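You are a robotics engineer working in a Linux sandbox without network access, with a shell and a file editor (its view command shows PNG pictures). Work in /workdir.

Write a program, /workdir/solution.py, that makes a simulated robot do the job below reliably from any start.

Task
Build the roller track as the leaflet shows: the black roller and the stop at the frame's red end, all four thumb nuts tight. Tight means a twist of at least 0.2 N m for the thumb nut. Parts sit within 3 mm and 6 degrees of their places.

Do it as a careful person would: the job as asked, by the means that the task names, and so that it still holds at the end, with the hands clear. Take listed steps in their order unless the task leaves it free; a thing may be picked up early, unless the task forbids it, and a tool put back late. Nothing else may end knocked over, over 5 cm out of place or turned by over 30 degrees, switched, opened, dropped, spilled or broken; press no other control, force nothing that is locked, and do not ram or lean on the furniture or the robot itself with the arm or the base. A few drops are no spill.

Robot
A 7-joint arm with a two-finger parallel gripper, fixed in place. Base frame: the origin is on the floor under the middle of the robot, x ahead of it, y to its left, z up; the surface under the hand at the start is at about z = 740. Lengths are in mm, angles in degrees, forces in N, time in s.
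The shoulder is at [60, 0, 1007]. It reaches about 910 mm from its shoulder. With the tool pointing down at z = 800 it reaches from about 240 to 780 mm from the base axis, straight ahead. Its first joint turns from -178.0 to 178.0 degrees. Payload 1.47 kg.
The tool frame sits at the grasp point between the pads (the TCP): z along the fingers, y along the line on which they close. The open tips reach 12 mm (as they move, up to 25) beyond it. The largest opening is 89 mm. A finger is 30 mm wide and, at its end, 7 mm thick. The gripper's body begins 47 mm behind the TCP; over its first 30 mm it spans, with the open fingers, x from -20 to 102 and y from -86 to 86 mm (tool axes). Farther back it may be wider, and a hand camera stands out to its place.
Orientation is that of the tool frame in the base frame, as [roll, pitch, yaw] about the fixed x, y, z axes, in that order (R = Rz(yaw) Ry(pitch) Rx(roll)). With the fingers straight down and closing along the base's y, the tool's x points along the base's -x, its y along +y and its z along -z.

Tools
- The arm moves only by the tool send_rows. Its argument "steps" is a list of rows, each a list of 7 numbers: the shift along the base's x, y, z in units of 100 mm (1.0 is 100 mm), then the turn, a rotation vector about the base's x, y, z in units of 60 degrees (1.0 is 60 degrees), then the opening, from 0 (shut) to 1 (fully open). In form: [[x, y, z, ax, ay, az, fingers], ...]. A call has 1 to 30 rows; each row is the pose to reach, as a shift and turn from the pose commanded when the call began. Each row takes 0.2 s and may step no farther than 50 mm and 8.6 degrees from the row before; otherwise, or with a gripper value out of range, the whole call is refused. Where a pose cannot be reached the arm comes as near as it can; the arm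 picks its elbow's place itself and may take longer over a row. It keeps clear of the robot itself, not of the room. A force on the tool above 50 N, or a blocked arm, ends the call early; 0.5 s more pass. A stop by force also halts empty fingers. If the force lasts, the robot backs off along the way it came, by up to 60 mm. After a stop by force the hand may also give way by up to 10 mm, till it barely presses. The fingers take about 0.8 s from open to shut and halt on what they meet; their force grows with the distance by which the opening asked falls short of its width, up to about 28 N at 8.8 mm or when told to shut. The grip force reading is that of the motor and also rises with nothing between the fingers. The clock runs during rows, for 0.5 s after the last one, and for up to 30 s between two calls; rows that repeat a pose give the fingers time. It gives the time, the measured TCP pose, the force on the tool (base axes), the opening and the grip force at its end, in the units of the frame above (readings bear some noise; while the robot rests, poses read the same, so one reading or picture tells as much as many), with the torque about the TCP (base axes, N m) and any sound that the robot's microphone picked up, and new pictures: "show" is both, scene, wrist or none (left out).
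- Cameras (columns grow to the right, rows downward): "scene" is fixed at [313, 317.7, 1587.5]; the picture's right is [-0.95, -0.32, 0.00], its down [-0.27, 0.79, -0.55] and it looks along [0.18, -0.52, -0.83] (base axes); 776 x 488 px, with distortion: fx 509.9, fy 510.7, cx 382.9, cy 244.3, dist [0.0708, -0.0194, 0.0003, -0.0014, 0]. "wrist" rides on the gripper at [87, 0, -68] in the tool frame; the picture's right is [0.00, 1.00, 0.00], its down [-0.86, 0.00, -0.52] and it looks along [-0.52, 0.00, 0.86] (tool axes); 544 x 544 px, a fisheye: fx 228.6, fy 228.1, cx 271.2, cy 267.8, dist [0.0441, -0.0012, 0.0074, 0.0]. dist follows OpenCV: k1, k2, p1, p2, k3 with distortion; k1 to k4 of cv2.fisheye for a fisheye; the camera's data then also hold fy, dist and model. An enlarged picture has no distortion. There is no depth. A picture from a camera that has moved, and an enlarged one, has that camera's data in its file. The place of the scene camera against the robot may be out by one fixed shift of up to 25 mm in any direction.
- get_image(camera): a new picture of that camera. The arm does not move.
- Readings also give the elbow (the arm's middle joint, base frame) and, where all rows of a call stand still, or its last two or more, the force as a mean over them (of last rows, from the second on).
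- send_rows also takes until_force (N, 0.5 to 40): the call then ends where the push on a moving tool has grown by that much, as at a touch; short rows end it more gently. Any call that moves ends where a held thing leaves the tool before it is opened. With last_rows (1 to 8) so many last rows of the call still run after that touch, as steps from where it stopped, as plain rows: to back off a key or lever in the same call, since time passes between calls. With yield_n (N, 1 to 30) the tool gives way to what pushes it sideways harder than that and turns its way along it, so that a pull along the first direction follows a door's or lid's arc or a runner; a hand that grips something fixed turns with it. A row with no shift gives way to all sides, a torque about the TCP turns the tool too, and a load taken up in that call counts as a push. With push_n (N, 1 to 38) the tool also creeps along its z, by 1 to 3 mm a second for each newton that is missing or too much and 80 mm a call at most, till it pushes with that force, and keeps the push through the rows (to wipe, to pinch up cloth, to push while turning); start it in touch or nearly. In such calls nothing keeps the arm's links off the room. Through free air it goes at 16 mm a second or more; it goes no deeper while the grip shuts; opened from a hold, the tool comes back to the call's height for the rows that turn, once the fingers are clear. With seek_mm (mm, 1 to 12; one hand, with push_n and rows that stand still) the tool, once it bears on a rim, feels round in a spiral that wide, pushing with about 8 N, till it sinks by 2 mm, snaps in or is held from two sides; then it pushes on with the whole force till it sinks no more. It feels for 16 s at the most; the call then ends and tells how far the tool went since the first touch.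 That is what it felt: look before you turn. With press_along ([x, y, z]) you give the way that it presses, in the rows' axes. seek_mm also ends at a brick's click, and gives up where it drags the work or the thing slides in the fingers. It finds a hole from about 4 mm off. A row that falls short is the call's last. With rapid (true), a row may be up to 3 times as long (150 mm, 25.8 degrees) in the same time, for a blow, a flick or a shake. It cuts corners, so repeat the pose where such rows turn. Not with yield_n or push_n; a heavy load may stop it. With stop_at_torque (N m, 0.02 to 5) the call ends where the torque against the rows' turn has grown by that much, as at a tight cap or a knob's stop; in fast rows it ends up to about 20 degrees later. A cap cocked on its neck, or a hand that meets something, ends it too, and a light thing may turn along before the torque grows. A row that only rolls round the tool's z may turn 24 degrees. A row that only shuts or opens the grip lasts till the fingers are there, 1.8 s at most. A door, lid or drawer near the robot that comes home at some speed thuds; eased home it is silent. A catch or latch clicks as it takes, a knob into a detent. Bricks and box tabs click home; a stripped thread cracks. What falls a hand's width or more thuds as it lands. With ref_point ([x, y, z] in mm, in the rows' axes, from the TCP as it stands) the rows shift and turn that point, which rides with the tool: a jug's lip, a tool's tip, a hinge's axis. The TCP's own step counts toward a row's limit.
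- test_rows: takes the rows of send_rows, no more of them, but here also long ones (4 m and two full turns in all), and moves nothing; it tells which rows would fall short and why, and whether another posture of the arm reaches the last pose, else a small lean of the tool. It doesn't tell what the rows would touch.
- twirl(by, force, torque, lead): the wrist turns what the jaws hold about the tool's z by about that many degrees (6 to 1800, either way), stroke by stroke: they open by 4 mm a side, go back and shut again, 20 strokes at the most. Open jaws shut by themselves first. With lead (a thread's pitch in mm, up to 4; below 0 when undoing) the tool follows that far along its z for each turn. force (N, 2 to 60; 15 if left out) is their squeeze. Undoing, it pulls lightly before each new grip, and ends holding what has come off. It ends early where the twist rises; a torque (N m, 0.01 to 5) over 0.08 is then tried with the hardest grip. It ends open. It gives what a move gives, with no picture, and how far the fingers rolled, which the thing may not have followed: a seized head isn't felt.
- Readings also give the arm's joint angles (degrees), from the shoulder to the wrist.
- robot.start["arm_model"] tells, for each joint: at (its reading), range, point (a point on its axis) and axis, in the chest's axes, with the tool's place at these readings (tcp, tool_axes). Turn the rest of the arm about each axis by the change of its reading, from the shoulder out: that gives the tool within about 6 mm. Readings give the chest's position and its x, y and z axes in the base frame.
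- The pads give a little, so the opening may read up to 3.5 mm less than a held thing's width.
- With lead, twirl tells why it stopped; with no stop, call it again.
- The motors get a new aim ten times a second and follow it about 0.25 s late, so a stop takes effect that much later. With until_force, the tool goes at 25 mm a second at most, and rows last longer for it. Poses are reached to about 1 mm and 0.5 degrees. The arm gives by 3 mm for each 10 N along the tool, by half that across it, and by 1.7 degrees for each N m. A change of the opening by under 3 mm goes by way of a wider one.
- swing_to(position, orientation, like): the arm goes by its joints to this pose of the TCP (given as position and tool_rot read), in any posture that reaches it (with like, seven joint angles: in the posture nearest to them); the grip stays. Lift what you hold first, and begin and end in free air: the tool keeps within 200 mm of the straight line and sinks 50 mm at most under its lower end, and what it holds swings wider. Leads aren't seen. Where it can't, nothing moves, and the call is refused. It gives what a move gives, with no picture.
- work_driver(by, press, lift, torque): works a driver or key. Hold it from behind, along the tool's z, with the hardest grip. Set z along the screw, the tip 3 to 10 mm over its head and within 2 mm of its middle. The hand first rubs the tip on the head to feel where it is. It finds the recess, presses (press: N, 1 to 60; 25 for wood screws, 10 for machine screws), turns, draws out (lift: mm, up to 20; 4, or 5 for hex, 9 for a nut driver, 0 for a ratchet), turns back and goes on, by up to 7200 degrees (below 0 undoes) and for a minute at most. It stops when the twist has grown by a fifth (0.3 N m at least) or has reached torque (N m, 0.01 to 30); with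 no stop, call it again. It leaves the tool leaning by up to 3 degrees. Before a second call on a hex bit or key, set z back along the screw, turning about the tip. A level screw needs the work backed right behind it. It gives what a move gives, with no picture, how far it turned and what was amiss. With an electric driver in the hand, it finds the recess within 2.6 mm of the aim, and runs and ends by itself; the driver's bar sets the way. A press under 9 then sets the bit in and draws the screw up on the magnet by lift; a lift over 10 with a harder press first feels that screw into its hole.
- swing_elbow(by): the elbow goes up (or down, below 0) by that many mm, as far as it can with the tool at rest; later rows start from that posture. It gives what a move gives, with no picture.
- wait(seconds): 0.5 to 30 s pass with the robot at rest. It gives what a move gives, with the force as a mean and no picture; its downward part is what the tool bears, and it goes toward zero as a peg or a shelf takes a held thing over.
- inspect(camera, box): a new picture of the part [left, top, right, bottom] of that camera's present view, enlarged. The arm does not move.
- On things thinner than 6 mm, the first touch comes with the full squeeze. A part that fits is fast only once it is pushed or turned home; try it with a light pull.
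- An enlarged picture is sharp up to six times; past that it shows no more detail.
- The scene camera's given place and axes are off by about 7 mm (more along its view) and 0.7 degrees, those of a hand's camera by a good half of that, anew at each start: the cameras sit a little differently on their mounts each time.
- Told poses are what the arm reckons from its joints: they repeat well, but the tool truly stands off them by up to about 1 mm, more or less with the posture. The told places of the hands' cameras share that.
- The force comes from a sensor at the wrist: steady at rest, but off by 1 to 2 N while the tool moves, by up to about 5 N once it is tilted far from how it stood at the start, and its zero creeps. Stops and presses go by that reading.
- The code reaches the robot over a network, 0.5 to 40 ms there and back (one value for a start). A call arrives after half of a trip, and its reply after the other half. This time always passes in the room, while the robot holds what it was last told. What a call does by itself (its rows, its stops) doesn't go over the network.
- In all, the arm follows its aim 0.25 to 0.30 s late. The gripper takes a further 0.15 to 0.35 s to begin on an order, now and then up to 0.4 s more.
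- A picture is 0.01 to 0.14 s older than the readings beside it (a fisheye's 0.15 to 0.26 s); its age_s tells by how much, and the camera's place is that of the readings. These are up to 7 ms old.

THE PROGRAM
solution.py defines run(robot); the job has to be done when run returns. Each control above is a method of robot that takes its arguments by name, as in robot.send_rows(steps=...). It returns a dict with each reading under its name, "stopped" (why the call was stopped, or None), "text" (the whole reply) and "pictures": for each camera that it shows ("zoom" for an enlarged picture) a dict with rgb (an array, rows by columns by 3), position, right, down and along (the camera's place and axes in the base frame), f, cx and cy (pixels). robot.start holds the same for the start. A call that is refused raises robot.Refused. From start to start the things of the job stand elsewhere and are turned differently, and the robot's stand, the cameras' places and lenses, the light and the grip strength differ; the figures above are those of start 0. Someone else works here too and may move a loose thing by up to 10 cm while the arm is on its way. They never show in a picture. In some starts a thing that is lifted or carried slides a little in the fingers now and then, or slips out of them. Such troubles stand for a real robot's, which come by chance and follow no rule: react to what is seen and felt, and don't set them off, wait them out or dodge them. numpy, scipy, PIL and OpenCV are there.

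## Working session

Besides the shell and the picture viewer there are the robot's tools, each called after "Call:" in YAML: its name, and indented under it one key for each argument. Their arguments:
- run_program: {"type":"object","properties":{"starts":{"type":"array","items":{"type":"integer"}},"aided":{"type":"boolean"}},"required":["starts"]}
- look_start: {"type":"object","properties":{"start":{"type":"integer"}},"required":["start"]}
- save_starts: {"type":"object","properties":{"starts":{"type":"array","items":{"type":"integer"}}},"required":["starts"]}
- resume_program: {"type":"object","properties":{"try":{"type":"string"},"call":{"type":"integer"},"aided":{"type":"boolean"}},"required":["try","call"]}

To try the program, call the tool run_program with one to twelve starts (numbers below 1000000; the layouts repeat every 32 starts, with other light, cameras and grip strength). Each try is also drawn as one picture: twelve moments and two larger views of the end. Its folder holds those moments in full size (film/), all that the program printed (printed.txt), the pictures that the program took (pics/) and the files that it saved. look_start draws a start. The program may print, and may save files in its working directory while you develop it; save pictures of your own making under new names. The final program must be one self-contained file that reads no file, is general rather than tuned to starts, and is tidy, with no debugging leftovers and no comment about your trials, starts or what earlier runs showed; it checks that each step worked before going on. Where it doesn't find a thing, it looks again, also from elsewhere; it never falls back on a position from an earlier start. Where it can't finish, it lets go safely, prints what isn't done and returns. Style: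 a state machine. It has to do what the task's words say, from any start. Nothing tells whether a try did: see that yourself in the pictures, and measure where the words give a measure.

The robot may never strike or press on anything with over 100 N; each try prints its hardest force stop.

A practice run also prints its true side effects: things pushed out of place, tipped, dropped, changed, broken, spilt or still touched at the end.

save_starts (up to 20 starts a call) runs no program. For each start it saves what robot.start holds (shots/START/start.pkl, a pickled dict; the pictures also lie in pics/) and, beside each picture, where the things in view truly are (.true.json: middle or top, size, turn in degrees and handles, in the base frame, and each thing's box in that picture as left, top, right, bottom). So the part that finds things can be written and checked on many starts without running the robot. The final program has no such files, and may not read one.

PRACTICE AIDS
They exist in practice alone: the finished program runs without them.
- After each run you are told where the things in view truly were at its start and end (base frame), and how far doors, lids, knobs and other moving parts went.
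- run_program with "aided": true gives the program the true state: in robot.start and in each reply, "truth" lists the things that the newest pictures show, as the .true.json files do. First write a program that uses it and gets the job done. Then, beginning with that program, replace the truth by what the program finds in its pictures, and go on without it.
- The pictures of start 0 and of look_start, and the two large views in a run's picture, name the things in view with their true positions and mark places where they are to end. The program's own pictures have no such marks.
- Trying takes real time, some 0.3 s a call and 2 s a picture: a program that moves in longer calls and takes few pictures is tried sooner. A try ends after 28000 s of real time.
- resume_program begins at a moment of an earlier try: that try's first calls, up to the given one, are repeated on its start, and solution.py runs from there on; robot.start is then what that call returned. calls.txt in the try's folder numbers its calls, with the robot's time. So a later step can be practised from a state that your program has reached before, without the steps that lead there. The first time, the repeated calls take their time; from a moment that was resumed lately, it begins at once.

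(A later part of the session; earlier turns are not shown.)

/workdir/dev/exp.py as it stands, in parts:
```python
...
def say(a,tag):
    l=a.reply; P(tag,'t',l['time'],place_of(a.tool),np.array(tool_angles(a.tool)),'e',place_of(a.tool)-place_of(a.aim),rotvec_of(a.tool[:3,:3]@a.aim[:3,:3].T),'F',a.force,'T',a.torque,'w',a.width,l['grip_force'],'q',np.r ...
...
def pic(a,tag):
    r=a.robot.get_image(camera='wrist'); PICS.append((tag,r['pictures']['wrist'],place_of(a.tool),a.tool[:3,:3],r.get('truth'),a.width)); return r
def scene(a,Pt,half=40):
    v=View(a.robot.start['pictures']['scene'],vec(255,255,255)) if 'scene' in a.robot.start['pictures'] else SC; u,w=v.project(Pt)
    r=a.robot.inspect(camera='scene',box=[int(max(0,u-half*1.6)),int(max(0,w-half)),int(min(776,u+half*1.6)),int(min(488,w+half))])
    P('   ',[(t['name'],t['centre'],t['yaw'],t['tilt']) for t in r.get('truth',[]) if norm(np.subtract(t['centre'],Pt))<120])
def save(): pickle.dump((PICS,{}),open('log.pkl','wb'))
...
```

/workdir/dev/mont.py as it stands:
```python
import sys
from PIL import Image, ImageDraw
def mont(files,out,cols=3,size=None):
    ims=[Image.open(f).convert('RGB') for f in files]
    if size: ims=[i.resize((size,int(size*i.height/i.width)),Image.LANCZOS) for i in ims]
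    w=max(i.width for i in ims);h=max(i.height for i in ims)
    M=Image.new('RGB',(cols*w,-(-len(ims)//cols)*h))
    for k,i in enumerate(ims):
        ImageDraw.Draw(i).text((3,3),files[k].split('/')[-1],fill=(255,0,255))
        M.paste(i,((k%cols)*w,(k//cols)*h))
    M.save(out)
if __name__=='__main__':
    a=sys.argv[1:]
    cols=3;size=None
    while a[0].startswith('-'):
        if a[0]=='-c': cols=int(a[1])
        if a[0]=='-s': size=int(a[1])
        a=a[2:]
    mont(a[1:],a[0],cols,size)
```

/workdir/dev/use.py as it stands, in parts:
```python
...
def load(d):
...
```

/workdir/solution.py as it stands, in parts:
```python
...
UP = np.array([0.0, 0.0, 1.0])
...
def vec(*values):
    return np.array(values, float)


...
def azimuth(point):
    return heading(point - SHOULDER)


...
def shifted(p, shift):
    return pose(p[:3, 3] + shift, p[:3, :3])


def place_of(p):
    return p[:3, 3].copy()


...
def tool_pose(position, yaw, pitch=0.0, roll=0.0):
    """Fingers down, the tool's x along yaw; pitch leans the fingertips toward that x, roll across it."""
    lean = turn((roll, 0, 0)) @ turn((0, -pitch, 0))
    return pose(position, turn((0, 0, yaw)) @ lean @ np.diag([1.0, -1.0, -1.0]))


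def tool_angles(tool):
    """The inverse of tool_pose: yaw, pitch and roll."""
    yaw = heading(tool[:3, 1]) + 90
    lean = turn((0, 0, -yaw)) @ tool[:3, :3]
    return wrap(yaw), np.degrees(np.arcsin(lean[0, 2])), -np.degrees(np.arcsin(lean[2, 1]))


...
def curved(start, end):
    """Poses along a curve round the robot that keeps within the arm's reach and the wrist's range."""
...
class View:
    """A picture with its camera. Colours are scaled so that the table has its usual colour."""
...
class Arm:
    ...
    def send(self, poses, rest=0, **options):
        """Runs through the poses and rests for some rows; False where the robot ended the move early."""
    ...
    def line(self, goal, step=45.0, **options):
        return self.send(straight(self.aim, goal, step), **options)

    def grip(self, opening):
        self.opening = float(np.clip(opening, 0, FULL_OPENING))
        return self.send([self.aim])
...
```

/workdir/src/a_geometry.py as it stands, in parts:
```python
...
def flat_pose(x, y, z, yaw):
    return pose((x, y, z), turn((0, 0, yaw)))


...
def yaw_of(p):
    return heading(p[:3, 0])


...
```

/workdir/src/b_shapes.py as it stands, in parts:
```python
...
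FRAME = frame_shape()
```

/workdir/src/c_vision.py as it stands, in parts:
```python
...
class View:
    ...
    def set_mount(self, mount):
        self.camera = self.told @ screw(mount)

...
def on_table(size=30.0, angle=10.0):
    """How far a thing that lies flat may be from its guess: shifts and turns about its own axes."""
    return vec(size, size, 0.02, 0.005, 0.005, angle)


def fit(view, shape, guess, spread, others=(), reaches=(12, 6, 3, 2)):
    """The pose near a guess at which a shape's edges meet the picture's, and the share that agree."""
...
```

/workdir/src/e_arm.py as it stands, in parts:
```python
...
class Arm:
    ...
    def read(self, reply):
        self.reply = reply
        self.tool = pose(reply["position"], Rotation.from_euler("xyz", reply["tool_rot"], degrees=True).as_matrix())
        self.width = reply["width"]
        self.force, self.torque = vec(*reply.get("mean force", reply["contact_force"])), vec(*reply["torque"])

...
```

```bash
cd /workdir; cut -c1-260 runs/009_start10/log.txt; for s in 4 3 11; do grep -v '^\[' runs/009_start$s/log.txt | cut -c1-220 | sed 's/ q \[.*\]//' | grep -E "^(stop|rail|raised|grip|in|at|    )" ; done
```

```text
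10 /workdir/runs/009_start10
stop -155.0 0 0 34
look t 8.4 [ 352.5 -710.3  909. ] [-154.9    0.    34.1] e [ 0.06 -0.27 -0.72] [-0.09 -0.04  0.1 ] F [ 0.63  0.69 -0.08] T [-0.18  0.04 -0.07] w 40.0 0.0 q [-42.  49. -36.  77.  48.  32.  60.] 
at t 12.2 [ 383.3 -776.   802.6] [-154.83    0.12   34.1 ] e [ 0.14 -0.08  0.65] [-0.13  0.05  0.1 ] F [ 0.2  0.9 -0.2] T [-0.16  0.02 -0.04] w 40.0 0.0 q [-56.  78. -33.  38.  46.  37.  71.] 
    [('end stop', [386.0, -782.0, 774.0], -65.0, 0), ('guide rail', [405.0, -686.0, 750.0], 0.0, 0), ('stop holder', [386.0, -782.0, 753.0], -65.0, 0)]
grip t 13.8 [ 383.3 -775.8  801.8] [-154.9    0.    34. ] e [ 0.14  0.12 -0.15] [0.  0.  0.1] F [0.4  1.18 0.23] T [-0.12  0.03 -0.05] w 12.0 27.6 q [-56.  78. -33.  38.  46.  37.  71.] 
    [('end stop', [390.0, -791.0, 778.0], -65.0, 35), ('guide rail', [405.0, -686.0, 750.0], 0.0, 0), ('stop holder', [394.0, -801.0, 760.0], -65.0, 25)]
lift t 15.0 [ 381.8 -771.6  808.3] [-154.83    0.12   34.1 ] e [ 0.53  0.26 -0.28] [-0.13  0.05  0.1 ] F [ 0.5  0.8 -0.6] T [-0.13  0.06 -0.07] w 12.0 28.0 q [-54.  75. -33.  43.  46.  36.  69.] 
    [('end stop', [388.0, -787.0, 785.0], -65.0, 35), ('guide rail', [405.0, -686.0, 750.0], 0.0, 0), ('stop holder', [392.0, -796.0, 753.0], -65.0, 0)]
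lift t 16.3 [ 379.3 -767.9  814.8] [-154.83    0.12   34.1 ] e [-0.08 -0.09 -0.41] [-0.13  0.05  0.1 ] F [ 0.4  1.1 -0.6] T [-0.16  0.05 -0.07] w 12.0 27.9 q [-53.  73. -33.  47.  47.  35.  68.] 
    [('end stop', [386.0, -783.0, 791.0], -65.0, 35), ('guide rail', [405.0, -686.0, 750.0], 0.0, 0), ('stop holder', [392.0, -796.0, 753.0], -65.0, 0)]
lift t 17.9 [ 376.1 -761.   826.9] [-154.83    0.12   34.1 ] e [ 0.03 -0.29  0.08] [-0.13  0.05  0.1 ] F [ 0.6  1.1 -0.5] T [-0.15  0.07 -0.09] w 12.0 27.8 q [-52.  69. -32.  52.  48.  34.  66.] 
    [('end stop', [383.0, -776.0, 803.0], -65.0, 34), ('guide rail', [405.0, -686.0, 750.0], 0.0, 0), ('stop holder', [392.0, -796.0, 753.0], -65.0, 0)]
lift t 20.3 [ 369.1 -745.5  851.6] [-154.83    0.12   34.1 ] e [ 0.12  0.01 -0.09] [-0.13  0.05  0.1 ] F [ 0.4  0.9 -0.5] T [-0.14  0.05 -0.06] w 12.0 27.4 q [-49.  62. -33.  62.  48.  32.  63.] 
    [('end stop', [375.0, -760.0, 828.0], -65.0, 34), ('guide rail', [405.0, -686.0, 750.0], 0.0, 0), ('stop holder', [392.0, -796.0, 753.0], -65.0, 0)]
hover t 27.1 [ 418.1 -211.9  857.2] [ 4.2 -0.3 -0. ] e [-0.37  0.47  0.2 ] [-0.02  0.3   0.2 ] F [ 0.16 -0.38 -0.58] T [0.03 0.02 0.01] w 12.0 27.4 q [-20.  -0. -11. 137.  -0.  44. -34.] 
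    [('end stop', [418.0, -212.0, 828.0], 94.0, 0)]
[0.5, 0, 0] t 27.9 [ 419.  -212.6  856.9] [ 4.2 -0.3 -0. ] e [ 0.03 -0.23 -0.1 ] [-0.02  0.3   0.2 ] F [ 0.2  0.  -0.5] T [-0.01  0.04  0.01] w 12.0 27.5 q [-20.  -0. -11. 137.  -0.  44. -35.] 
[0.5, 0, 0] t 28.7 [ 418.9 -212.5  857. ] [ 4.2 -0.3 -0. ] e [-0.57 -0.13  0.  ] [-0.02  0.3   0.2 ] F [ 0.1  0.  -0.4] T [0.   0.01 0.  ] w 12.0 27.7 q [-20.  -0. -11. 137.  -0.  44. -35.] 
[0.5, 0, 0] t 29.4 [ 420.4 -212.2  856.6] [ 4.2 -0.3 -0. ] e [ 0.43  0.17 -0.4 ] [-0.02  0.3   0.2 ] F [ 0.1  0.  -0.5] T [0.01 0.01 0.  ] w 12.0 27.8 q [-20.  -0. -11. 137.  -0.  44. -34.] 
[0.5, 0, 0] t 30.2 [ 420.3 -212.3  856.7] [ 4.2 -0.3 -0. ] e [-0.17  0.07 -0.3 ] [-0.02  0.3   0.2 ] F [ 0.2  0.  -0.4] T [0.   0.02 0.01] w 12.0 27.6 q [-20.  -0. -11. 137.  -0.  44. -34.] 
[-0.5, 0, 0] t 30.9 [ 420.4 -212.3  856.7] [ 4.2 -0.3 -0. ] e [ 0.43  0.07 -0.3 ] [-0.02  0.3   0.2 ] F [ 0.1  0.1 -0.4] T [-0.01  0.02  0.01] w 12.0 27.6 q [-20.  -0. -11. 137.  -0.  44. -34.] 
[-0.5, 0, 0] t 31.7 [ 418.9 -212.5  856.7] [ 4.2 -0.2 -0. ] e [-0.57 -0.13 -0.3 ] [-0.01  0.2   0.2 ] F [ 0.  -0.1 -0.5] T [0. 0. 0.] w 12.0 27.8 q [-20.  -0. -11. 137.  -0.  43. -35.] 
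[-0.5, 0, 0] t 32.4 [ 418.9 -212.5  856.7] [ 4.2 -0.3 -0. ] e [-0.07 -0.13 -0.3 ] [-0.02  0.3   0.2 ] F [ 0.1  0.  -0.6] T [0.01 0.02 0.01] w 12.0 27.8 q [-20.  -0. -11. 137.  -0.  43. -35.] 
[-0.5, 0, 0] t 33.2 [ 418.8 -212.5  856.7] [ 4.2 -0.3 -0. ] e [ 0.33 -0.13 -0.3 ] [-0.02  0.3   0.2 ] F [ 0.  -0.2 -0.4] T [0.03 0.   0.01] w 12.0 27.7 q [-20.  -0. -11. 137.  -0.  43. -35.] 
[0, 0.5, 0] t 33.9 [ 418.1 -211.7  856.3] [ 4.2 -0.2 -0. ] e [-0.37  0.17 -0.7 ] [-0.01  0.2   0.2 ] F [ 0.4 -0.1 -0.5] T [0.01 0.06 0.01] w 12.0 27.5 q [-20.  -0. -11. 137.  -0.  43. -34.] 
[0, 0.5, 0] t 34.7 [ 418.2 -211.8  856.3] [ 4.2 -0.3 -0. ] e [-0.27 -0.43 -0.7 ] [-0.02  0.3   0.2 ] F [ 0.1 -0.3 -0.6] T [0.05 0.01 0.01] w 12.0 27.8 q [-20.  -0. -11. 137.  -0.  43. -34.] 
[0, 0.5, 0] t 35.4 [ 419.  -211.1  857.2] [ 4.2 -0.2 -0. ] e [ 0.53 -0.23  0.2 ] [-0.01  0.2   0.2 ] F [-0.1 -0.1 -0.5] T [ 0.01 -0.02  0.01] w 12.0 28.0 q [-20.  -0. -11. 137.  -0.  44. -34.] 
[0, 0.5, 0] t 36.2 [ 418.6 -211.1  856.8] [ 4.2 -0.3 -0. ] e [ 0.13 -0.73 -0.2 ] [-0.02  0.3   0.2 ] F [-0.1  0.  -0.5] T [ 0.01 -0.02  0.  ] w 12.0 27.8 q [-20.  -0. -11. 137.  -0.  44. -34.] 
[0, -0.5, 0] t 36.9 [ 418.7 -211.1  856.9] [ 4.2 -0.3 -0. ] e [ 0.23 -0.23 -0.1 ] [-0.02  0.3   0.2 ] F [-0.1 -0.1 -0.5] T [ 0.02 -0.02  0.01] w 12.0 27.4 q [-20.  -0. -11. 137.  -0.  44. -34.] 
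[0, -0.5, 0] t 37.7 [ 418.7 -211.2  856.9] [ 4.2 -0.3 -0. ] e [ 0.23  0.17 -0.1 ] [-0.02  0.3   0.2 ] F [-0.1 -0.1 -0.6] T [ 0.01 -0.01  0.01] w 12.0 27.1 q [-20.  -0. -11. 137.  -0.  44. -34.] 
[0, -0.5, 0] t 38.4 [ 418.7 -211.1  856.9] [ 4.2 -0.3 -0. ] e [ 0.23  0.77 -0.1 ] [-0.02  0.3   0.2 ] F [ 0.1 -0.3 -0.6] T [0.04 0.   0.  ] w 12.0 28.2 q [-20.  -0. -11. 137.  -0.  44. -34.] 
[0, -0.5, 0] t 39.2 [ 418.6 -212.7  856.6] [ 4.2 -0.3 -0. ] e [ 0.13 -0.33 -0.4 ] [-0.02  0.3   0.2 ] F [-0.1  0.2 -0.6] T [-0.03 -0.01  0.01] w 12.0 27.9 q [-20.  -0. -11. 137.  -0.  44. -35.] 
[0, 0, -3] t 39.9 [ 418.8 -212.6  854.2] [ 4.2 -0.3 -0. ] e [ 0.33 -0.23  0.2 ] [-0.02  0.3   0.2 ] F [ 0.  -0.1 -0.3] T [ 0.02 -0.01  0.01] w 12.0 27.6 q [-20.   0. -11. 137.  -0.  43. -35.] 
[0, 0, -3] t 40.7 [ 418.8 -212.6  850.5] [ 4.2 -0.3 -0. ] e [ 0.33 -0.23 -0.5 ] [-0.02  0.3   0.2 ] F [ 0.1  0.2 -0.6] T [-0.04  0.01  0.  ] w 12.0 28.2 q [-20.   0. -11. 137.  -0.  42. -35.] 
[0, 0, -3] t 41.4 [ 418.5 -212.5  848.2] [ 4.2 -0.3 -0. ] e [ 0.03 -0.13  0.2 ] [-0.02  0.3   0.2 ] F [ 0.1  0.2 -0.5] T [-0.02  0.    0.01] w 12.0 28.3 q [-20.   1. -11. 138.   0.  42. -35.] 
in t 45.0 [ 418.8 -212.5  825.5] [ 4.1 -0.1 -0. ] e [0. 0. 0.] [0. 0. 0.] F [-0.1  0.1  0.7] T [-0.01  0.06  0.  ] w 12.0 27.9 q [-20.   4. -11. 139.   1.  38. -36.] stopped in row 14: the force on the tool changed by as much as was ask
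    [('end stop', [419.0, -213.0, 797.0], 94.0, 0)]
rail 0.0 10 0 -12
raised 3.662019828261009
at t 56.5 [ 401.5 -699.   773.9] [ -0.09  10.12 -11.82] e [-0.37  0.31 -0.1 ] [ 0.18 -0.11 -0.07] F [0.2 0.4 0.2] T [-0.06  0.03 -0.02] w 19.6 0.0 q [-62.  72.  -9.  41.  15.  54. -72.] 
    [('guide rail', [426.0, -621.0, 750.0], -3.0, 0), ('guide rail', [405.0, -686.0, 750.0], 0.0, 0), ('stop holder', [392.0, -796.0, 753.0], -65.0, 0)]
grip t 57.6 [ 401.9 -699.2  778.8] [ -0.11  10.22 -11.82] e [0.03 0.11 4.8 ] [ 0.18 -0.21 -0.07] F [-0.02  0.75  2.45] T [ 0.1   0.04 -0.04] w 4.4 26.4 q [-62.  72.  -9.  40.  15.  54. -72.] 
    [('guide rail', [426.0, -621.0, 750.0], -3.0, 0), ('guide rail', [406.0, -687.0, 753.0], 0.0, 8), ('stop holder', [392.0, -796.0, 753.0], -65.0, 0)]
lift t 58.8 [ 401.6 -699.3  783.6] [ -0.09  10.12 -11.82] e [-0.27  0.01 -0.4 ] [ 0.18 -0.11 -0.07] F [ 0.2  0.2 -1.7] T [-0.05  0.03 -0.01] w 4.0 25.8 q [-62.  71.  -9.  40.  15.  54. -72.] 
    [('guide rail', [426.0, -621.0, 750.0], -3.0, 0), ('guide rail', [406.0, -687.0, 757.0], 0.0, 12), ('stop holder', [392.0, -796.0, 753.0], -65.0, 0)]
lift t 60.2 [ 401.8 -698.9  798.3] [ -0.09  10.12 -11.82] e [-0.07  0.41 -0.7 ] [ 0.18 -0.11 -0.07] F [ 0.   0.3 -2.1] T [-0.06  0.01 -0.01] w 4.0 26.5 q [-62.  70.  -9.  40.  15.  56. -71.] 
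    [('guide rail', [426.0, -621.0, 750.0], -3.0, 0), ('guide rail', [405.0, -687.0, 771.0], 0.0, 12), ('stop holder', [392.0, -796.0, 753.0], -65.0, 0)]
lift t 62.8 [ 401.8 -699.3  843.8] [ -0.09  10.12 -11.82] e [-0.07  0.01 -0.2 ] [ 0.18 -0.11 -0.07] F [ 0.1  0.5 -1.9] T [-0.1   0.03 -0.02] w 4.0 25.7 q [-62.  67.  -9.  37.  14.  61. -71.] 
    [('guide rail', [426.0, -621.0, 750.0], -3.0, 0), ('guide rail', [405.0, -688.0, 817.0], 0.0, 12), ('stop holder', [392.0, -796.0, 753.0], -65.0, 0)]
level t 65.4 [ 428.9 -365.7  909.7] [ 0.18 10.3  -0.1 ] e [-0.31  0.29 -0.3 ] [-0.1  -0.3   0.18] F [-0.09  0.66 -1.89] T [-0.02  0.03  0.  ] w 4.0 27.0 q [-40.   8.  -8. 119.  12.  47. -55.] 
    [('guide rail', [433.0, -349.0, 886.0], 0.0, 0)]
stop -152.0 0 0 32
at t 11.7 [ 478.5 -723.3  801.8] [-151.94    0.12   32.  ] e [-0.51  0.09 -0.38] [-0.05  0.09  0.  ] F [0.3 0.9 0.5] T [-0.09  0.08 -0.08] w 39.9 0.1 
    [('end stop', [482.0, -729.0, 774.0], -62.0, 0), ('guide rail', [455.0, -635.0, 750.0], 1.0, 0), ('stop holder', [482.0, -729.0, 753.0], -62.0, 0)]
grip t 13.3 [ 478.7 -723.6  802.1] [-152.     0.    32.1] e [-0.31 -0.21 -0.08] [-0.09 -0.05  0.  ] F [0.24 1.1  0.98] T [-0.1   0.05 -0.12] w 11.9 28.1 
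    [('end stop', [486.0, -737.0, 778.0], -62.0, 33), ('guide rail', [455.0, -635.0, 750.0], 1.0, 0), ('stop holder', [492.0, -747.0, 760.0], -62.0, 28)]
    [('end stop', [484.0, -733.0, 784.0], -62.0, 33), ('guide rail', [455.0, -635.0, 750.0], 1.0, 0), ('stop holder', [489.0, -742.0, 753.0], -62.0, 0)]
    [('end stop', [483.0, -730.0, 791.0], -62.0, 33), ('guide rail', [455.0, -635.0, 750.0], 1.0, 0), ('stop holder', [489.0, -742.0, 753.0], -62.0, 0)]
    [('end stop', [479.0, -723.0, 803.0], -62.0, 33), ('guide rail', [455.0, -635.0, 750.0], 1.0, 0), ('stop holder', [489.0, -742.0, 753.0], -62.0, 0)]
    [('end stop', [472.0, -709.0, 828.0], -62.0, 32), ('guide rail', [455.0, -635.0, 750.0], 1.0, 0), ('stop holder', [489.0, -742.0, 753.0], -62.0, 0)]
    [('end stop', [540.0, -452.0, 828.0], 89.0, 0)]
in t 44.1 [ 539.6 -453.3  825.8] [-0.9 -0.2 -0. ] e [0. 0. 0.] [0. 0. 0.] F [ 0.2 -0.3  0.5] T [0.01 0.07 0.  ] w 11.9 27.4 stopped in row 14: the force on the tool changed by as mu
    [('end stop', [541.0, -453.0, 797.0], 89.0, 0)]
rail 1.0 10 0 -6
raised 2.8871000028108256
at t 54.7 [ 451.5 -650.1  772.9] [ 0.81 10.46 -5.9 ] e [-0.64  0.1  -0.62] [ 0.11 -0.45 -0.14] F [-0.4  0.5  0.3] T [-0.08 -0.04 -0.03] w 19.5 0.1 
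    [('guide rail', [456.0, -565.0, 750.0], 3.0, 0), ('guide rail', [455.0, -635.0, 750.0], 1.0, 0), ('stop holder', [489.0, -742.0, 753.0], -62.0, 0)]
grip t 56.0 [ 451.7 -649.5  775.1] [ 0.82 10.55 -5.8 ] e [-0.44  0.7   1.58] [ 0.21 -0.55 -0.12] F [-0.16  1.03  1.33] T [ 0.07  0.05 -0.06] w 4.3 26.4 
    [('guide rail', [456.0, -565.0, 750.0], 3.0, 0), ('guide rail', [455.0, -634.0, 751.0], 1.0, 4), ('stop holder', [489.0, -742.0, 753.0], -62.0, 0)]
    [('guide rail', [456.0, -565.0, 750.0], 3.0, 0), ('guide rail', [454.0, -635.0, 759.0], 1.0, 6), ('stop holder', [489.0, -742.0, 753.0], -62.0, 0)]
    [('guide rail', [456.0, -565.0, 750.0], 3.0, 0), ('guide rail', [455.0, -635.0, 774.0], 1.0, 6), ('stop holder', [489.0, -742.0, 753.0], -62.0, 0)]
    [('guide rail', [456.0, -565.0, 750.0], 3.0, 0), ('guide rail', [454.0, -633.0, 819.0], 1.0, 6), ('stop holder', [489.0, -742.0, 753.0], -62.0, 0)]
    [('guide rail', [544.0, -281.0, 887.0], 1.0, 0)]
stop 97.0 30 45 -30
at t 10.7 [762.4 477.  801.1] [ 96.78  29.91 -29.94] e [0.34 0.25 0.1 ] [-0.09  0.05 -0.26] F [-0.4 -0.4  0.2] T [ 0.03 -0.04 -0.02] w 40.0 0.0 
    [('end stop', [761.0, 528.0, 774.0], 7.0, 0), ('guide rail', [687.0, 487.0, 750.0], 90.0, 0), ('stop holder', [761.0, 528.0, 753.0], 7.0, 0)]
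grip t 12.1 [763.1 476.9 802.9] [ 97.32  29.86 -30.14] e [1.04 0.15 1.9 ] [-0.11 -0.15  0.25] F [-0.2  -0.03  1.4 ] T [-0.03 -0.07 -0.01] w 12.0 28.1 
    [('end stop', [771.0, 529.0, 778.0], 8.0, 31), ('guide rail', [687.0, 487.0, 750.0], 90.0, 0), ('stop holder', [780.0, 531.0, 759.0], 8.0, 22)]
    [('end stop', [766.0, 525.0, 781.0], 8.0, 30), ('guide rail', [687.0, 487.0, 750.0], 90.0, 0), ('stop holder', [775.0, 527.0, 753.0], 8.0, 0)]
    [('end stop', [764.0, 521.0, 788.0], 8.0, 30), ('guide rail', [687.0, 487.0, 750.0], 90.0, 0), ('stop holder', [775.0, 525.0, 753.0], 7.0, 0)]
    [('end stop', [759.0, 512.0, 799.0], 7.0, 30), ('guide rail', [687.0, 487.0, 750.0], 90.0, 0), ('stop holder', [775.0, 525.0, 753.0], 7.0, 0)]
    [('end stop', [748.0, 496.0, 821.0], 7.0, 30), ('guide rail', [687.0, 487.0, 750.0], 90.0, 0), ('stop holder', [775.0, 525.0, 753.0], 7.0, 0)]
    [('end stop', [234.0, 505.0, 827.0], 1.0, 0)]
in t 43.2 [233.6 454.2 826. ] [91.   30.   -0.17] e [0. 0. 0.] [0. 0. 0.] F [-0.5 -0.3  0.7] T [-0.05  0.04  0.05] w 12.0 28.1 stopped in row 13: the force on the tool changed by as
    [('end stop', [233.0, 505.0, 797.0], 1.0, 0)]
rail 90.0 15 10 -14
raised 5.004898168559407
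at t 55.1 [700.2 471.6 775.1] [ 89.83  15.14 -13.73] e [ 0.41 -0.74  0.22] [ 0.14  0.27 -0.14] F [ 0.  -0.1  0.4] T [-0.01  0.01  0.01] w 19.9 0.0 
    [('guide rail', [605.0, 428.0, 750.0], 88.0, 0), ('guide rail', [687.0, 487.0, 750.0], 90.0, 0), ('stop holder', [775.0, 525.0, 753.0], 7.0, 0)]
grip t 56.5 [700.3 472.1 780.2] [ 89.8   15.25 -13.72] e [ 0.51 -0.24  5.32] [ 0.24  0.28 -0.14] F [-0.31 -0.06  2.58] T [-0.08  0.17  0.05] w 4.8 26.5 
    [('guide rail', [605.0, 428.0, 750.0], 88.0, 0), ('guide rail', [689.0, 487.0, 753.0], 91.0, 9), ('stop holder', [775.0, 525.0, 753.0], 7.0, 0)]
    [('guide rail', [605.0, 428.0, 750.0], 88.0, 0), ('guide rail', [689.0, 486.0, 755.0], 90.0, 13), ('stop holder', [775.0, 525.0, 753.0], 7.0, 0)]
    [('guide rail', [605.0, 428.0, 750.0], 88.0, 0), ('guide rail', [689.0, 486.0, 771.0], 90.0, 13), ('stop holder', [775.0, 525.0, 753.0], 7.0, 0)]
    [('guide rail', [605.0, 428.0, 750.0], 88.0, 0), ('guide rail', [689.0, 486.0, 816.0], 90.0, 13), ('stop holder', [775.0, 525.0, 753.0], 7.0, 0)]
    [('guide rail', [370.0, 521.0, 884.0], 90.0, 0)]
stop 90.0 30 15 -4
at t 11.2 [693.  478.9 802.2] [89.9  30.07 -3.81] e [-0.28 -0.1  -0.17] [ 0.07  0.19 -0.1 ] F [1.1 0.1 0.5] T [-0.07  0.16  0.08] w 39.6 0.0 
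    [('end stop', [694.0, 500.0, 774.0], 0.0, 0), ('guide rail', [754.0, 449.0, 750.0], 91.0, 0), ('guide rail', [615.0, 464.0, 750.0], 88.0, 0), ('stop holder', [694.0, 500.0, 753.0], 0.0, 0)]
grip t 12.9 [693.  478.9 802.4] [89.9  30.07 -3.81] e [-0.28 -0.1   0.03] [ 0.07  0.19 -0.1 ] F [ 0.91 -0.14  0.56] T [0.02 0.15 0.07] w 11.9 21.9 
    [('end stop', [695.0, 500.0, 774.0], 0.0, 3), ('guide rail', [754.0, 449.0, 750.0], 91.0, 0), ('guide rail', [615.0, 464.0, 750.0], 88.0, 0), ('stop holder', [695.0, 500.0, 753.0], 0.0, 0)]
    [('end stop', [694.0, 496.0, 781.0], 0.0, 3), ('guide rail', [754.0, 449.0, 750.0], 91.0, 0), ('guide rail', [615.0, 464.0, 750.0], 88.0, 0), ('stop holder', [695.0, 499.0, 753.0], 0.0, 0)]
    [('end stop', [694.0, 492.0, 788.0], 0.0, 3), ('guide rail', [754.0, 449.0, 750.0], 91.0, 0), ('guide rail', [615.0, 464.0, 750.0], 88.0, 0), ('stop holder', [695.0, 498.0, 753.0], 0.0, 0)]
    [('end stop', [693.0, 485.0, 800.0], 0.0, 3), ('guide rail', [754.0, 449.0, 750.0], 91.0, 0), ('guide rail', [615.0, 464.0, 750.0], 88.0, 0), ('stop holder', [695.0, 498.0, 753.0], 0.0, 0)]
    [('end stop', [691.0, 469.0, 826.0], 0.0, 3), ('guide rail', [754.0, 449.0, 750.0], 91.0, 0), ('guide rail', [615.0, 464.0, 750.0], 88.0, 0), ('stop holder', [695.0, 498.0, 753.0], 0.0, 0)]
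    [('end stop', [493.0, 543.0, 827.0], -1.0, 1)]
in t 43.2 [492.6 522.6 825.1] [89.  30.2  0. ] e [0. 0. 0.] [0. 0. 0.] F [ 0.2 -0.6  0.8] T [-0.02  0.13  0.09] w 11.9 21.8 stopped in row 14: the force on the tool changed by as mu
    [('end stop', [493.0, 543.0, 797.0], -1.0, 0)]
rail 91.0 25 10 -22
raised 7.631329406568852
at t 54.9 [765.9 431.2 777.2] [ 91.01  24.71 -22.02] e [ 0.71 -0.39  1.44] [-0.27 -0.03 -0.1 ] F [ 0.3 -1.3  2.7] T [-0.02  0.09  0.06] w 20.2 0.1 
    [('guide rail', [773.0, 535.0, 750.0], 92.0, 0), ('stop holder', [695.0, 498.0, 753.0], 0.0, 0)]
grip t 56.9 [765.4 431.6 775.9] [ 91.01  24.71 -22.02] e [0.21 0.01 0.14] [-0.27 -0.03 -0.1 ] F [ 0.72 -0.08  0.43] T [0.   0.1  0.06] w 0.0 17.5 
    [('guide rail', [774.0, 536.0, 750.0], 92.0, 0), ('stop holder', [695.0, 498.0, 753.0], 0.0, 0)]
    [('guide rail', [774.0, 536.0, 750.0], 92.0, 0), ('stop holder', [695.0, 498.0, 753.0], 0.0, 0)]
    [('guide rail', [774.0, 536.0, 750.0], 92.0, 0), ('stop holder', [695.0, 498.0, 753.0], 0.0, 0)]
    [('guide rail', [774.0, 536.0, 750.0], 92.0, 0), ('stop holder', [695.0, 498.0, 753.0], 0.0, 0)]
    []
```

```bash
cd /workdir; python3 dev/mont.py -c 5 -s 390 v/a.png $(ls runs/009_start10/pics/*zoom.png) $(ls runs/009_start11/pics/*zoom.png | tail -6)
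```

```text
(no output)
```

View /workdir/v/a.png

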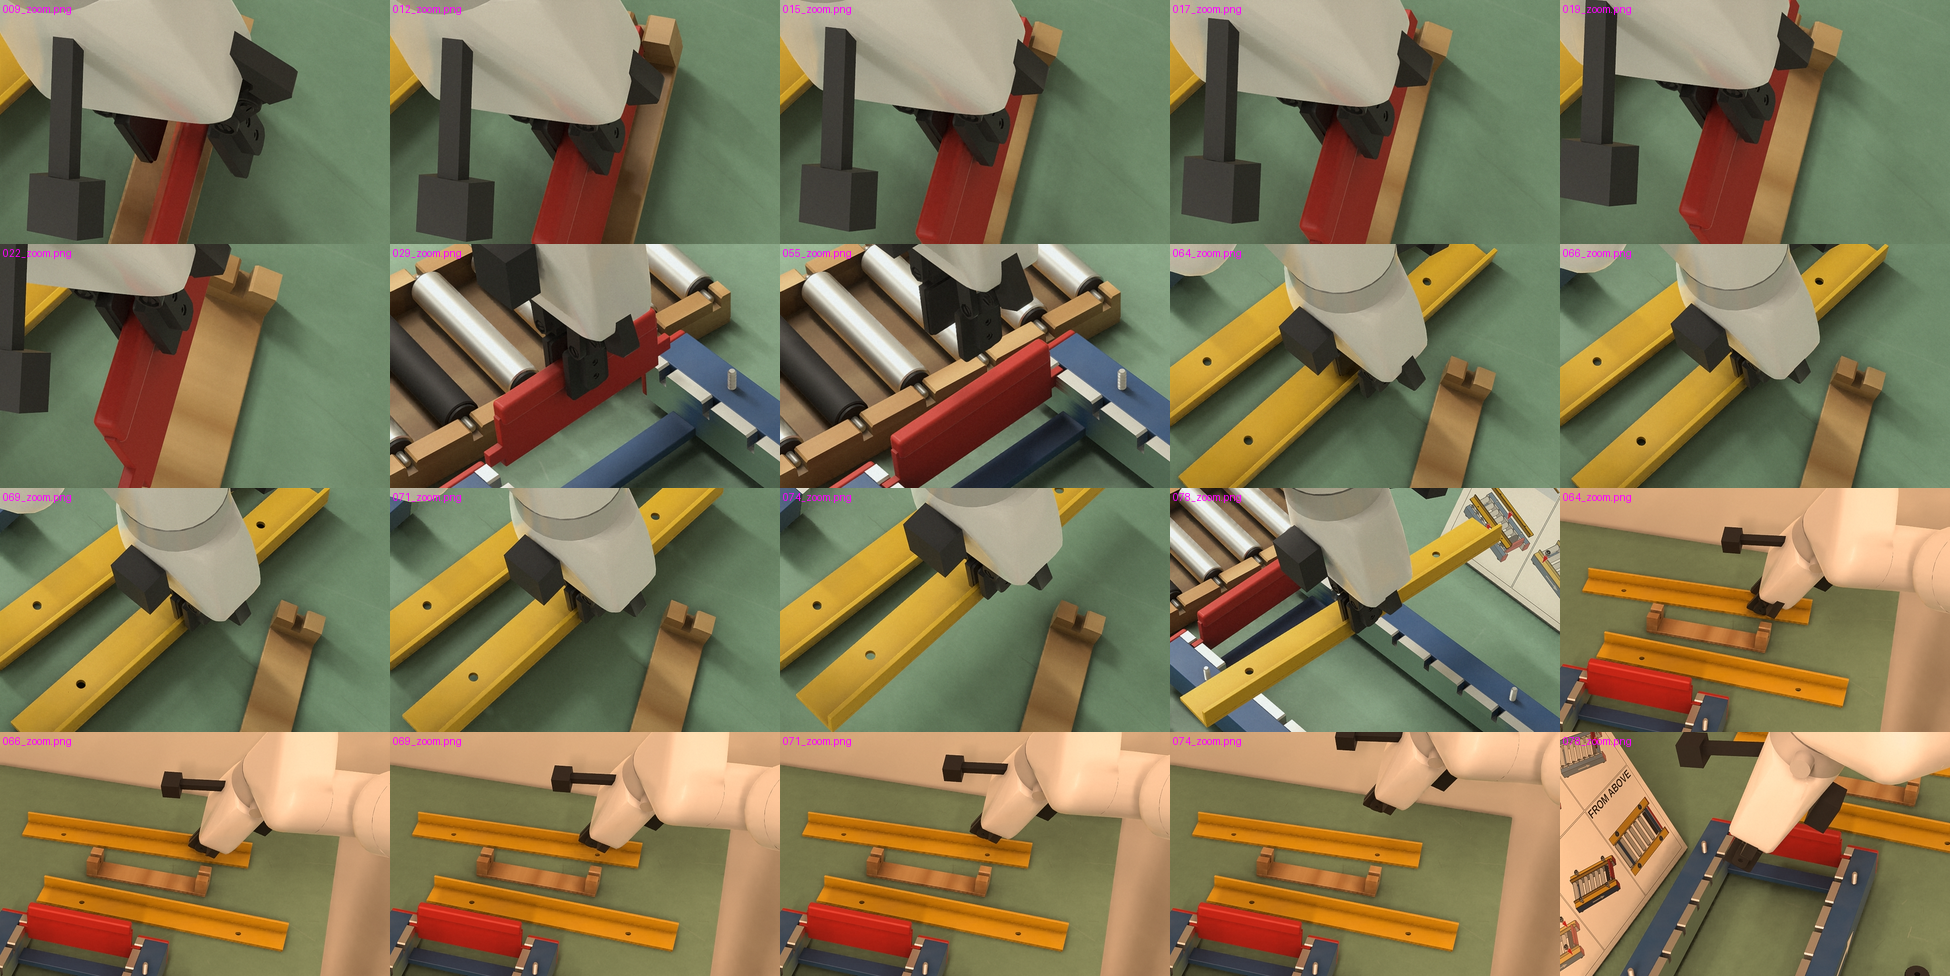

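```bash
cd /workdir; sed -n 134,142p runs/008_start7/calls.txt; cat > /tmp/e1.py <<'E'
def run(robot):
    a=Arm(robot); a.opening=0; say(a,'start')
    global SC
    import json
    SC=View(robot.get_image(camera='scene')['pictures']['scene'],vec(255,255,255))
    stud=vec(395.6,-262.8,0)
    a.grip(36); say(a,'open'); scene(a,stud+UP*815,20)
    az=azimuth(stud); tip=814.5
    def at(yaw): return tool_pose(stud+UP*(tip+24.8),yaw)
    a.send(curved(a.aim,at(az+90)))
    for i in range(16):
        a.grip(0); say(a,'grip')
        a.line(shifted(a.aim,-UP*0.8))
        poses=[shifted(at(az+90-k*20),-UP*0.8) for k in range(1,10)]
        ok=a.send(poses,stop_at_torque=0.1,rapid=True); say(a,'turned %s'%ok)
        if not ok:
            for k in range(12):
                y=tool_angles(a.aim)[0]; a.send([shifted(at(y-3),-UP*0.8)],rest=2); say(a,' more')
                if abs(a.torque[2])>0.4: break
            scene(a,stud+UP*815,20); break
        a.grip(36); scene(a,stud+UP*815,20)
        a.send([at(az-90+k*20) for k in range(1,10)],rapid=True)
    a.grip(36); say(a,'open'); a.line(shifted(a.aim,UP*30)); a.send(curved(a.aim,tool_pose((479,-200,850),-12)),rest=3)
    for d in ([.4,0,0],)*5+([-.4,0,0],)*3+([0,.4,0],)*5+([0,-.4,0],)*3:
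        a.line(shifted(a.aim,d),rest=1); say(a,str(d)); pic(a,place_of(a.aim))
    save()
E
cat src/*.py dev/exp.py /tmp/e1.py > solution.py
```

```text
134 131.3 s inspect
135 133.1 s send_rows
136 134.2 s send_rows
137 134.2 s get_image
138 134.2 s inspect
139 137.8 s send_rows
140 137.8 s inspect
141 188.8 s twirl
142 188.8 s inspect
```

Call:
resume_program:
  try: "008_start7"
  call: 139
  aided: true

```text
start 7: the program ran to its end; ended at 271 s after 121 calls; force stops 0; side effects: none; picture: runs/010_start7/film.png
truly, at the start (base frame, mm): track frame middle [513.0, -172.0, 773.0], turned 78.0 degrees; steel roller middle [301.0, 202.0, 763.0], turned -14.0 degrees; steel roller middle [352.0, 189.0, 763.0], turned -14.0 degrees; steel roller middle [455.0, 165.0, 763.0], turned -14.0 degrees; steel roller middle [507.0, 152.0, 763.0], turned -14.0 degrees; steel roller middle [558.0, 140.0, 763.0], turned -14.0 degrees; steel roller middle [610.0, 127.0, 763.0], turned -14.0 degrees; brake roller middle [404.0, 177.0, 763.0], turned -14.0 degrees; end stop middle [490.0, -591.0, 774.0], turned -86.0 degrees; guide rail middle [434.0, -429.0, 750.0], turned 0.0 degrees; guide rail middle [477.0, -488.0, 750.0], turned -1.0 degrees; thumb nut middle [292.0, -49.0, 755.0], turned 43.0 degrees; thumb nut middle [289.0, -115.0, 755.0], turned 87.0 degrees; thumb nut middle [317.0, -166.0, 755.0], turned -31.0 degrees; thumb nut middle [329.0, -232.0, 755.0], turned -20.0 degrees; stop holder middle [490.0, -591.0, 753.0], turned -86.0 degrees
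truly, at the end (base frame, mm): track frame middle [513.0, -172.0, 773.0], turned 78.0 degrees; steel roller middle [301.0, 202.0, 763.0], turned -14.0 degrees; steel roller middle [352.0, 190.0, 763.0], turned -14.0 degrees; steel roller middle [479.0, -325.0, 781.0], turned -102.0 degrees; steel roller middle [507.0, 152.0, 763.0], turned -14.0 degrees; steel roller middle [558.0, 140.0, 763.0], turned -14.0 degrees; steel roller middle [610.0, 127.0, 763.0], turned -14.0 degrees; brake roller middle [535.0, -67.0, 781.0], turned -102.0 degrees; end stop middle [544.0, -24.0, 797.0], turned -102.0 degrees; guide rail middle [422.0, -157.0, 800.0], turned 78.0 degrees; guide rail middle [477.0, -488.0, 750.0], turned -1.0 degrees; thumb nut middle [396.0, -263.0, 809.0], turned 16.0 degrees; thumb nut middle [289.0, -115.0, 755.0], turned 87.0 degrees; thumb nut middle [317.0, -166.0, 755.0], turned -31.0 degrees; thumb nut middle [329.0, -232.0, 755.0], turned -20.0 degrees; roller track leaflet middle [810.0, -107.0, 873.0], turned -92.0 degrees
```

```bash
cd /workdir; sed "s/('steel roller[^)]*), //; s/('guide rail[^)]*), //; s/ q \[.*\]//" runs/010_start7/log.txt | grep -v '^\[' | cut -c1-230; cat > /tmp/a.py <<'E'
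exec(open('/workdir/dev/use.py').read())
V,T=load('010_start7')
m=vec(0.97,2.247,-7.187,0.229,-0.163,0.475); F=flat_pose(511.83,-175.49,740,77.89)
for v in V:
    v.set_mount(m); W,q=fit(v,FRAME,F,on_table(),reaches=(3,2,2))
    print('read-aim',place_of(v.tool)-v.tag,'frame err',place_of(W)-place_of(F),round(yaw_of(W),2),round(q,2))
E
python3 /tmp/a.py
```

```text
start t 137.8 [ 394.6 -262.3  837.4] [-11.9   0.1  -0.1] e [0. 0. 0.] [0. 0. 0.] F [0.8 0.8 0.5] T [0.05 0.   0.  ] w 26.9 28.0 stopped in row 15: the force on the tool changed by as much as was ask
open t 139.2 [ 394.4 -262.5  837.3] [-11.9   0.1  -0.1] e [-0.2 -0.2 -0.1] [0. 0. 0.] F [0.3  0.29 0.26] T [0.01 0.01 0.  ] w 35.5 0.2 
    [('thumb nut', [396.0, -263.0, 815.0], 43.0, 0), ('thumb nut', [329.0, -232.0, 755.0], -20.0, 0)]
grip t 142.7 [ 395.6 -263.   839.5] [52.   0.1  0.1] e [ 0.  -0.2  0.2] [0.14 0.02 0.06] F [-0.91  0.62  0.56] T [0.06 0.02 0.02] w 26.9 27.4 
turned True t 145.8 [ 395.7 -262.5  839. ] [-128.1   -0.2    0.1] e [0.1 0.3 0.5] [ 0.1  -0.2  -0.04] F [1.4 2.4 3.3] T [ 0.04 -0.06  0.03] w 26.9 27.8 
    [('thumb nut', [396.0, -263.0, 814.0], -138.0, 0), ('thumb nut', [329.0, -232.0, 755.0], -20.0, 0)]
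grip t 151.0 [ 395.3 -263.   839.9] [51.9  0.1  0.1] e [-0.3 -0.2  0.6] [ 0.14  0.02 -0.04] F [-0.14  0.33  0.39] T [0.   0.04 0.  ] w 26.9 28.0 
turned True t 154.1 [ 396.  -262.3  839.4] [-128.1   -0.4    0.1] e [0.4 0.5 0.9] [ 0.25 -0.33 -0.04] F [1.2 2.8 3.1] T [-0.02 -0.01  0.03] w 26.9 28.1 
    [('thumb nut', [396.0, -263.0, 814.0], 41.0, 0), ('thumb nut', [329.0, -232.0, 755.0], -20.0, 0)]
grip t 159.4 [ 395.5 -263.   839.8] [52.   0.1  0.1] e [-0.1 -0.2  0.5] [0.14 0.02 0.06] F [-0.81  0.59  0.47] T [0.05 0.06 0.01] w 26.9 27.5 
turned True t 162.5 [ 396.  -262.3  839.3] [-128.1   -0.2    0.1] e [0.4 0.5 0.8] [ 0.1  -0.2  -0.04] F [1.2 2.5 3.3] T [-0.01  0.    0.02] w 26.2 28.0 
    [('thumb nut', [396.0, -263.0, 813.0], -140.0, 0), ('thumb nut', [329.0, -232.0, 755.0], -20.0, 0)]
grip t 167.8 [ 395.6 -262.9  839.9] [51.9  0.  -0. ] e [ 0.  -0.1  0.6] [-0.   -0.   -0.04] F [-0.3   0.13  0.34] T [ 0.   -0.01  0.01] w 26.2 28.4 
turned True t 170.8 [ 395.9 -262.5  839.4] [-128.4   -0.2    0.1] e [0.3 0.3 0.9] [ 0.1  -0.2  -0.34] F [1.  2.3 3.3] T [ 0.01 -0.01  0.03] w 26.2 27.2 
    [('thumb nut', [396.0, -263.0, 813.0], 40.0, 0), ('thumb nut', [329.0, -232.0, 755.0], -20.0, 0)]
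grip t 175.7 [ 395.7 -262.9  839.3] [51.7  0.1 -0. ] e [ 0.1 -0.1  0. ] [ 0.08 -0.06 -0.24] F [-0.16  0.23  0.17] T [ 0.   -0.03  0.02] w 26.2 27.6 
turned True t 178.8 [ 395.6 -262.4  838.9] [-128.    -0.2    0.1] e [0.  0.4 0.4] [ 0.1  -0.2   0.06] F [1.8 2.5 1.2] T [-0.05 -0.03  0.01] w 26.2 28.3 
    [('thumb nut', [396.0, -263.0, 812.0], -140.0, 0), ('thumb nut', [329.0, -232.0, 755.0], -20.0, 0)]
grip t 183.4 [ 395.6 -263.   839.7] [52.   0.1  0.1] e [ 0.  -0.2  0.4] [0.14 0.02 0.06] F [-0.69  0.54  0.57] T [-0.01  0.01  0.02] w 26.2 28.0 
turned True t 186.5 [ 395.7 -262.2  839.1] [-128.1   -0.2    0.1] e [0.1 0.6 0.6] [ 0.1  -0.2  -0.04] F [0.8 2.7 3.4] T [ 0.02 -0.05  0.01] w 26.2 28.0 
    [('thumb nut', [396.0, -263.0, 812.0], 39.0, 0), ('thumb nut', [329.0, -232.0, 755.0], -20.0, 0)]
grip t 191.6 [ 395.4 -262.7  839.4] [52.   0.  -0.1] e [-0.2  0.1  0.1] [-0.06 -0.08  0.06] F [-0.26 -0.04  0.42] T [ 0.04 -0.02  0.02] w 26.2 27.8 
turned True t 194.7 [ 395.9 -262.1  838.9] [-128.3   -0.2    0. ] e [0.3 0.7 0.4] [ 0.16 -0.12 -0.24] F [2.3 2.2 1.3] T [ 0.   -0.02  0.01] w 26.2 27.5 
    [('thumb nut', [396.0, -263.0, 811.0], -141.0, 0), ('thumb nut', [329.0, -232.0, 755.0], -20.0, 0)]
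grip t 199.3 [ 395.4 -262.9  839.3] [51.7 -0.   0.1] e [-0.2 -0.1  0. ] [ 0.06  0.08 -0.24] F [-0.11  0.28  0.12] T [-0.01 -0.04  0.02] w 26.2 27.7 
turned True t 202.4 [ 395.7 -262.5  838.5] [-128.    -0.2    0.2] e [0.1 0.3 0. ] [ 0.03 -0.28  0.06] F [2.  2.7 0.9] T [-0.04 -0.07  0.03] w 26.2 27.7 
    [('thumb nut', [396.0, -263.0, 811.0], 39.0, 0), ('thumb nut', [329.0, -232.0, 755.0], -20.0, 0)]
grip t 207.4 [ 395.4 -263.1  839.2] [51.9 -0.   0.1] e [-0.2 -0.3 -0.1] [ 0.06  0.08 -0.04] F [-0.7   0.32  0.31] T [0.08 0.   0.01] w 26.2 27.4 
turned True t 210.5 [ 396.1 -262.2  838.6] [-128.2   -0.2    0.2] e [0.5 0.6 0.1] [ 0.03 -0.28 -0.14] F [2.  2.3 0.7] T [0.   0.   0.02] w 26.2 28.2 
    [('thumb nut', [396.0, -263.0, 810.0], -142.0, 0), ('thumb nut', [329.0, -232.0, 755.0], -20.0, 0)]
grip t 215.4 [ 395.5 -263.1  839. ] [51.6  0.   0.1] e [-0.1 -0.3 -0.3] [ 0.06  0.08 -0.34] F [ 0.48 -0.15  0.18] T [0.01 0.01 0.01] w 26.2 28.1 
turned True t 218.5 [ 396.  -262.4  838.4] [-128.1   -0.3    0.2] e [ 0.4  0.4 -0.1] [ 0.11 -0.34 -0.04] F [1.9 2.5 0.1] T [-0.01  0.02  0.01] w 26.2 27.1 
    [('thumb nut', [396.0, -263.0, 810.0], 38.0, 0), ('thumb nut', [329.0, -232.0, 755.0], -20.0, 0)]
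grip t 223.1 [ 395.4 -263.3  839.7] [52.1 -0.   0.1] e [-0.2 -0.5  0.4] [0.06 0.08 0.16] F [0.05 0.06 0.15] T [ 0.   -0.01  0.  ] w 26.2 28.6 
turned True t 226.2 [ 396.2 -262.3  839.2] [-128.5   -0.3    0.1] e [0.6 0.5 0.7] [ 0.17 -0.26 -0.44] F [1.2 2.5 2.8] T [-0.03  0.04  0.03] w 26.2 27.8 
    [('thumb nut', [396.0, -263.0, 809.0], -142.0, 0), ('thumb nut', [329.0, -232.0, 755.0], -20.0, 0)]
grip t 231.1 [ 395.3 -263.3  839.4] [51.9 -0.   0.2] e [-0.3 -0.5  0.1] [ 0.12  0.16 -0.04] F [-0.19  0.23  0.32] T [-0.02  0.01  0.01] w 26.2 27.7 
turned False t 234.5 [ 396.2 -262.2  839.1] [-128.1   -0.4    0.1] e [0. 0. 0.] [0. 0. 0.] F [0.2 0.5 0.8] T [ 0.02 -0.04  0.04] w 26.2 28.0 stopped in row 9: the torque grew by the amount asked; the commanded p
 more t 235.7 [ 396.3 -262.1  839.1] [-130.6   -0.1    0.1] e [0.7 0.7 0.6] [ 0.01 -0.14  0.5 ] F [2.72 0.76 2.08] T [ 0.02 -0.08  0.08] w 26.2 28.4 
 more t 236.8 [ 396.2 -262.2  839.1] [-133.6   -0.2    0.2] e [0.6 0.6 0.6] [ 0.01 -0.28  0.5 ] F [3.09 0.91 2.39] T [0.12 0.01 0.07] w 26.2 28.2 
 more t 237.9 [ 396.4 -262.1  839. ] [-136.7    0.1    0.1] e [0.8 0.7 0.5] [-0.14  0.    0.4 ] F [3.51 1.13 2.1 ] T [ 0.04 -0.1   0.11] w 26.2 27.9 
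 more t 239.1 [ 396.3 -262.2  839. ] [-139.5    0.     0.1] e [0.7 0.6 0.5] [-0.08 -0.06  0.6 ] F [3.37 1.24 2.8 ] T [-0.01 -0.03  0.13] w 26.2 27.8 
 more t 240.2 [ 396.2 -262.3  839. ] [-142.3   -0.1    0.2] e [0.6 0.5 0.5] [-0.1 -0.2  0.8] F [2.85 1.02 2.45] T [-0.07 -0.05  0.16] w 26.2 27.8 
 more t 241.4 [ 396.1 -262.4  839. ] [-145.3   -0.2    0.3] e [0.5 0.4 0.5] [-0.14 -0.33  0.8 ] F [3.04 1.08 2.42] T [ 0.1  -0.03  0.15] w 26.2 28.0 
 more t 242.5 [ 396.  -262.5  839. ] [-148.6    0.     0.2] e [0.4 0.3 0.5] [-0.17 -0.1   0.5 ] F [2.98 0.79 2.67] T [-0.04 -0.02  0.23] w 26.2 28.2 
 more t 243.7 [ 395.9 -262.6  839. ] [-151.4   -0.2    0.3] e [0.3 0.2 0.5] [-0.17 -0.32  0.7 ] F [2.75 0.89 2.81] T [-0.04  0.02  0.24] w 26.9 28.2 
 more t 244.8 [ 395.7 -262.7  838.9] [-154.3    0.     0.2] e [0.1 0.1 0.4] [-0.18 -0.09  0.8 ] F [0.88 0.54 3.42] T [-0.1  -0.03  0.25] w 26.9 28.2 
 more t 245.9 [ 395.4 -262.7  838.9] [-157.4    0.1    0.2] e [-0.2  0.1  0.4] [-0.22  0.02  0.7 ] F [ 0.2  -0.06  1.02] T [-0.04  0.    0.2 ] w 26.9 27.8 
 more t 247.1 [ 395.7 -262.6  838.8] [-160.4    0.1    0.2] e [0.1 0.2 0.3] [-0.22  0.03  0.7 ] F [ 0.97 -0.15  0.35] T [ 0.04 -0.01  0.22] w 27.2 28.0 
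 more t 248.2 [ 396.1 -262.7  838.9] [-163.5   -0.    -0. ] e [0.5 0.1 0.4] [0.  0.  0.6] F [1.96 0.37 0.25] T [0.16 0.03 0.16] w 27.2 27.9 
    [('thumb nut', [396.0, -263.0, 809.0], 16.0, 0), ('thumb nut', [329.0, -232.0, 755.0], -20.0, 0)]
open t 249.4 [ 395.7 -263.   838.7] [-164.1   -0.    -0. ] e [ 0.1 -0.2  0.2] [0. 0. 0.] F [0.45 0.01 0.18] T [0.01 0.01 0.  ] w 35.8 0.0 
read-aim [-0.3  0.1  0.2] frame err [-0.61 -1.96 -0.  ] 77.97 0.42
read-aim [0.2 0.6 0.2] frame err [-0.58 -1.82 -0.  ] 77.95 0.45
read-aim [ 0.  -0.3 -0.1] frame err [-0.09 -2.53 -0.  ] 77.92 0.45
read-aim [-0.4 -0.2 -0.1] frame err [-0.54 -1.76 -0.  ] 77.93 0.44
read-aim [ 0.3  0.  -0.1] frame err [-0.64 -1.29 -0.  ] 77.95 0.45
read-aim [ 0.7  0.  -0.1] frame err [-0.74 -1.34 -0.  ] 77.96 0.45
read-aim [ 0.  -0.3 -0.2] frame err [-0.59 -1.76 -0.  ] 77.94 0.44
read-aim [ 0.4 -0.3 -0.2] frame err [-0.65 -1.93 -0.  ] 77.95 0.44
read-aim [0.2 0.3 0.2] frame err [-0.54 -1.81 -0.  ] 77.95 0.45
read-aim [ 0.2 -0.1  0.1] frame err [-0.45 -1.76 -0.  ] 77.96 0.44
read-aim [-0.2  0.4  0. ] frame err [-0.59 -1.94 -0.  ] 77.95 0.44
read-aim [-0.2 -0.   0. ] frame err [-0.63 -1.74 -0.  ] 77.95 0.43
read-aim [-0.2 -0.4  0. ] frame err [-0.63 -1.73 -0.  ] 77.96 0.43
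read-aim [-0.2 -0.   0. ] frame err [-0.63 -1.72 -0.  ] 77.96 0.43
read-aim [-0.2  0.4  0. ] frame err [-0.63 -1.72 -0.  ] 77.96 0.43
read-aim [ 0.1 -0.2  0. ] frame err [-0.76 -1.78 -0.  ] 77.95 0.45
```

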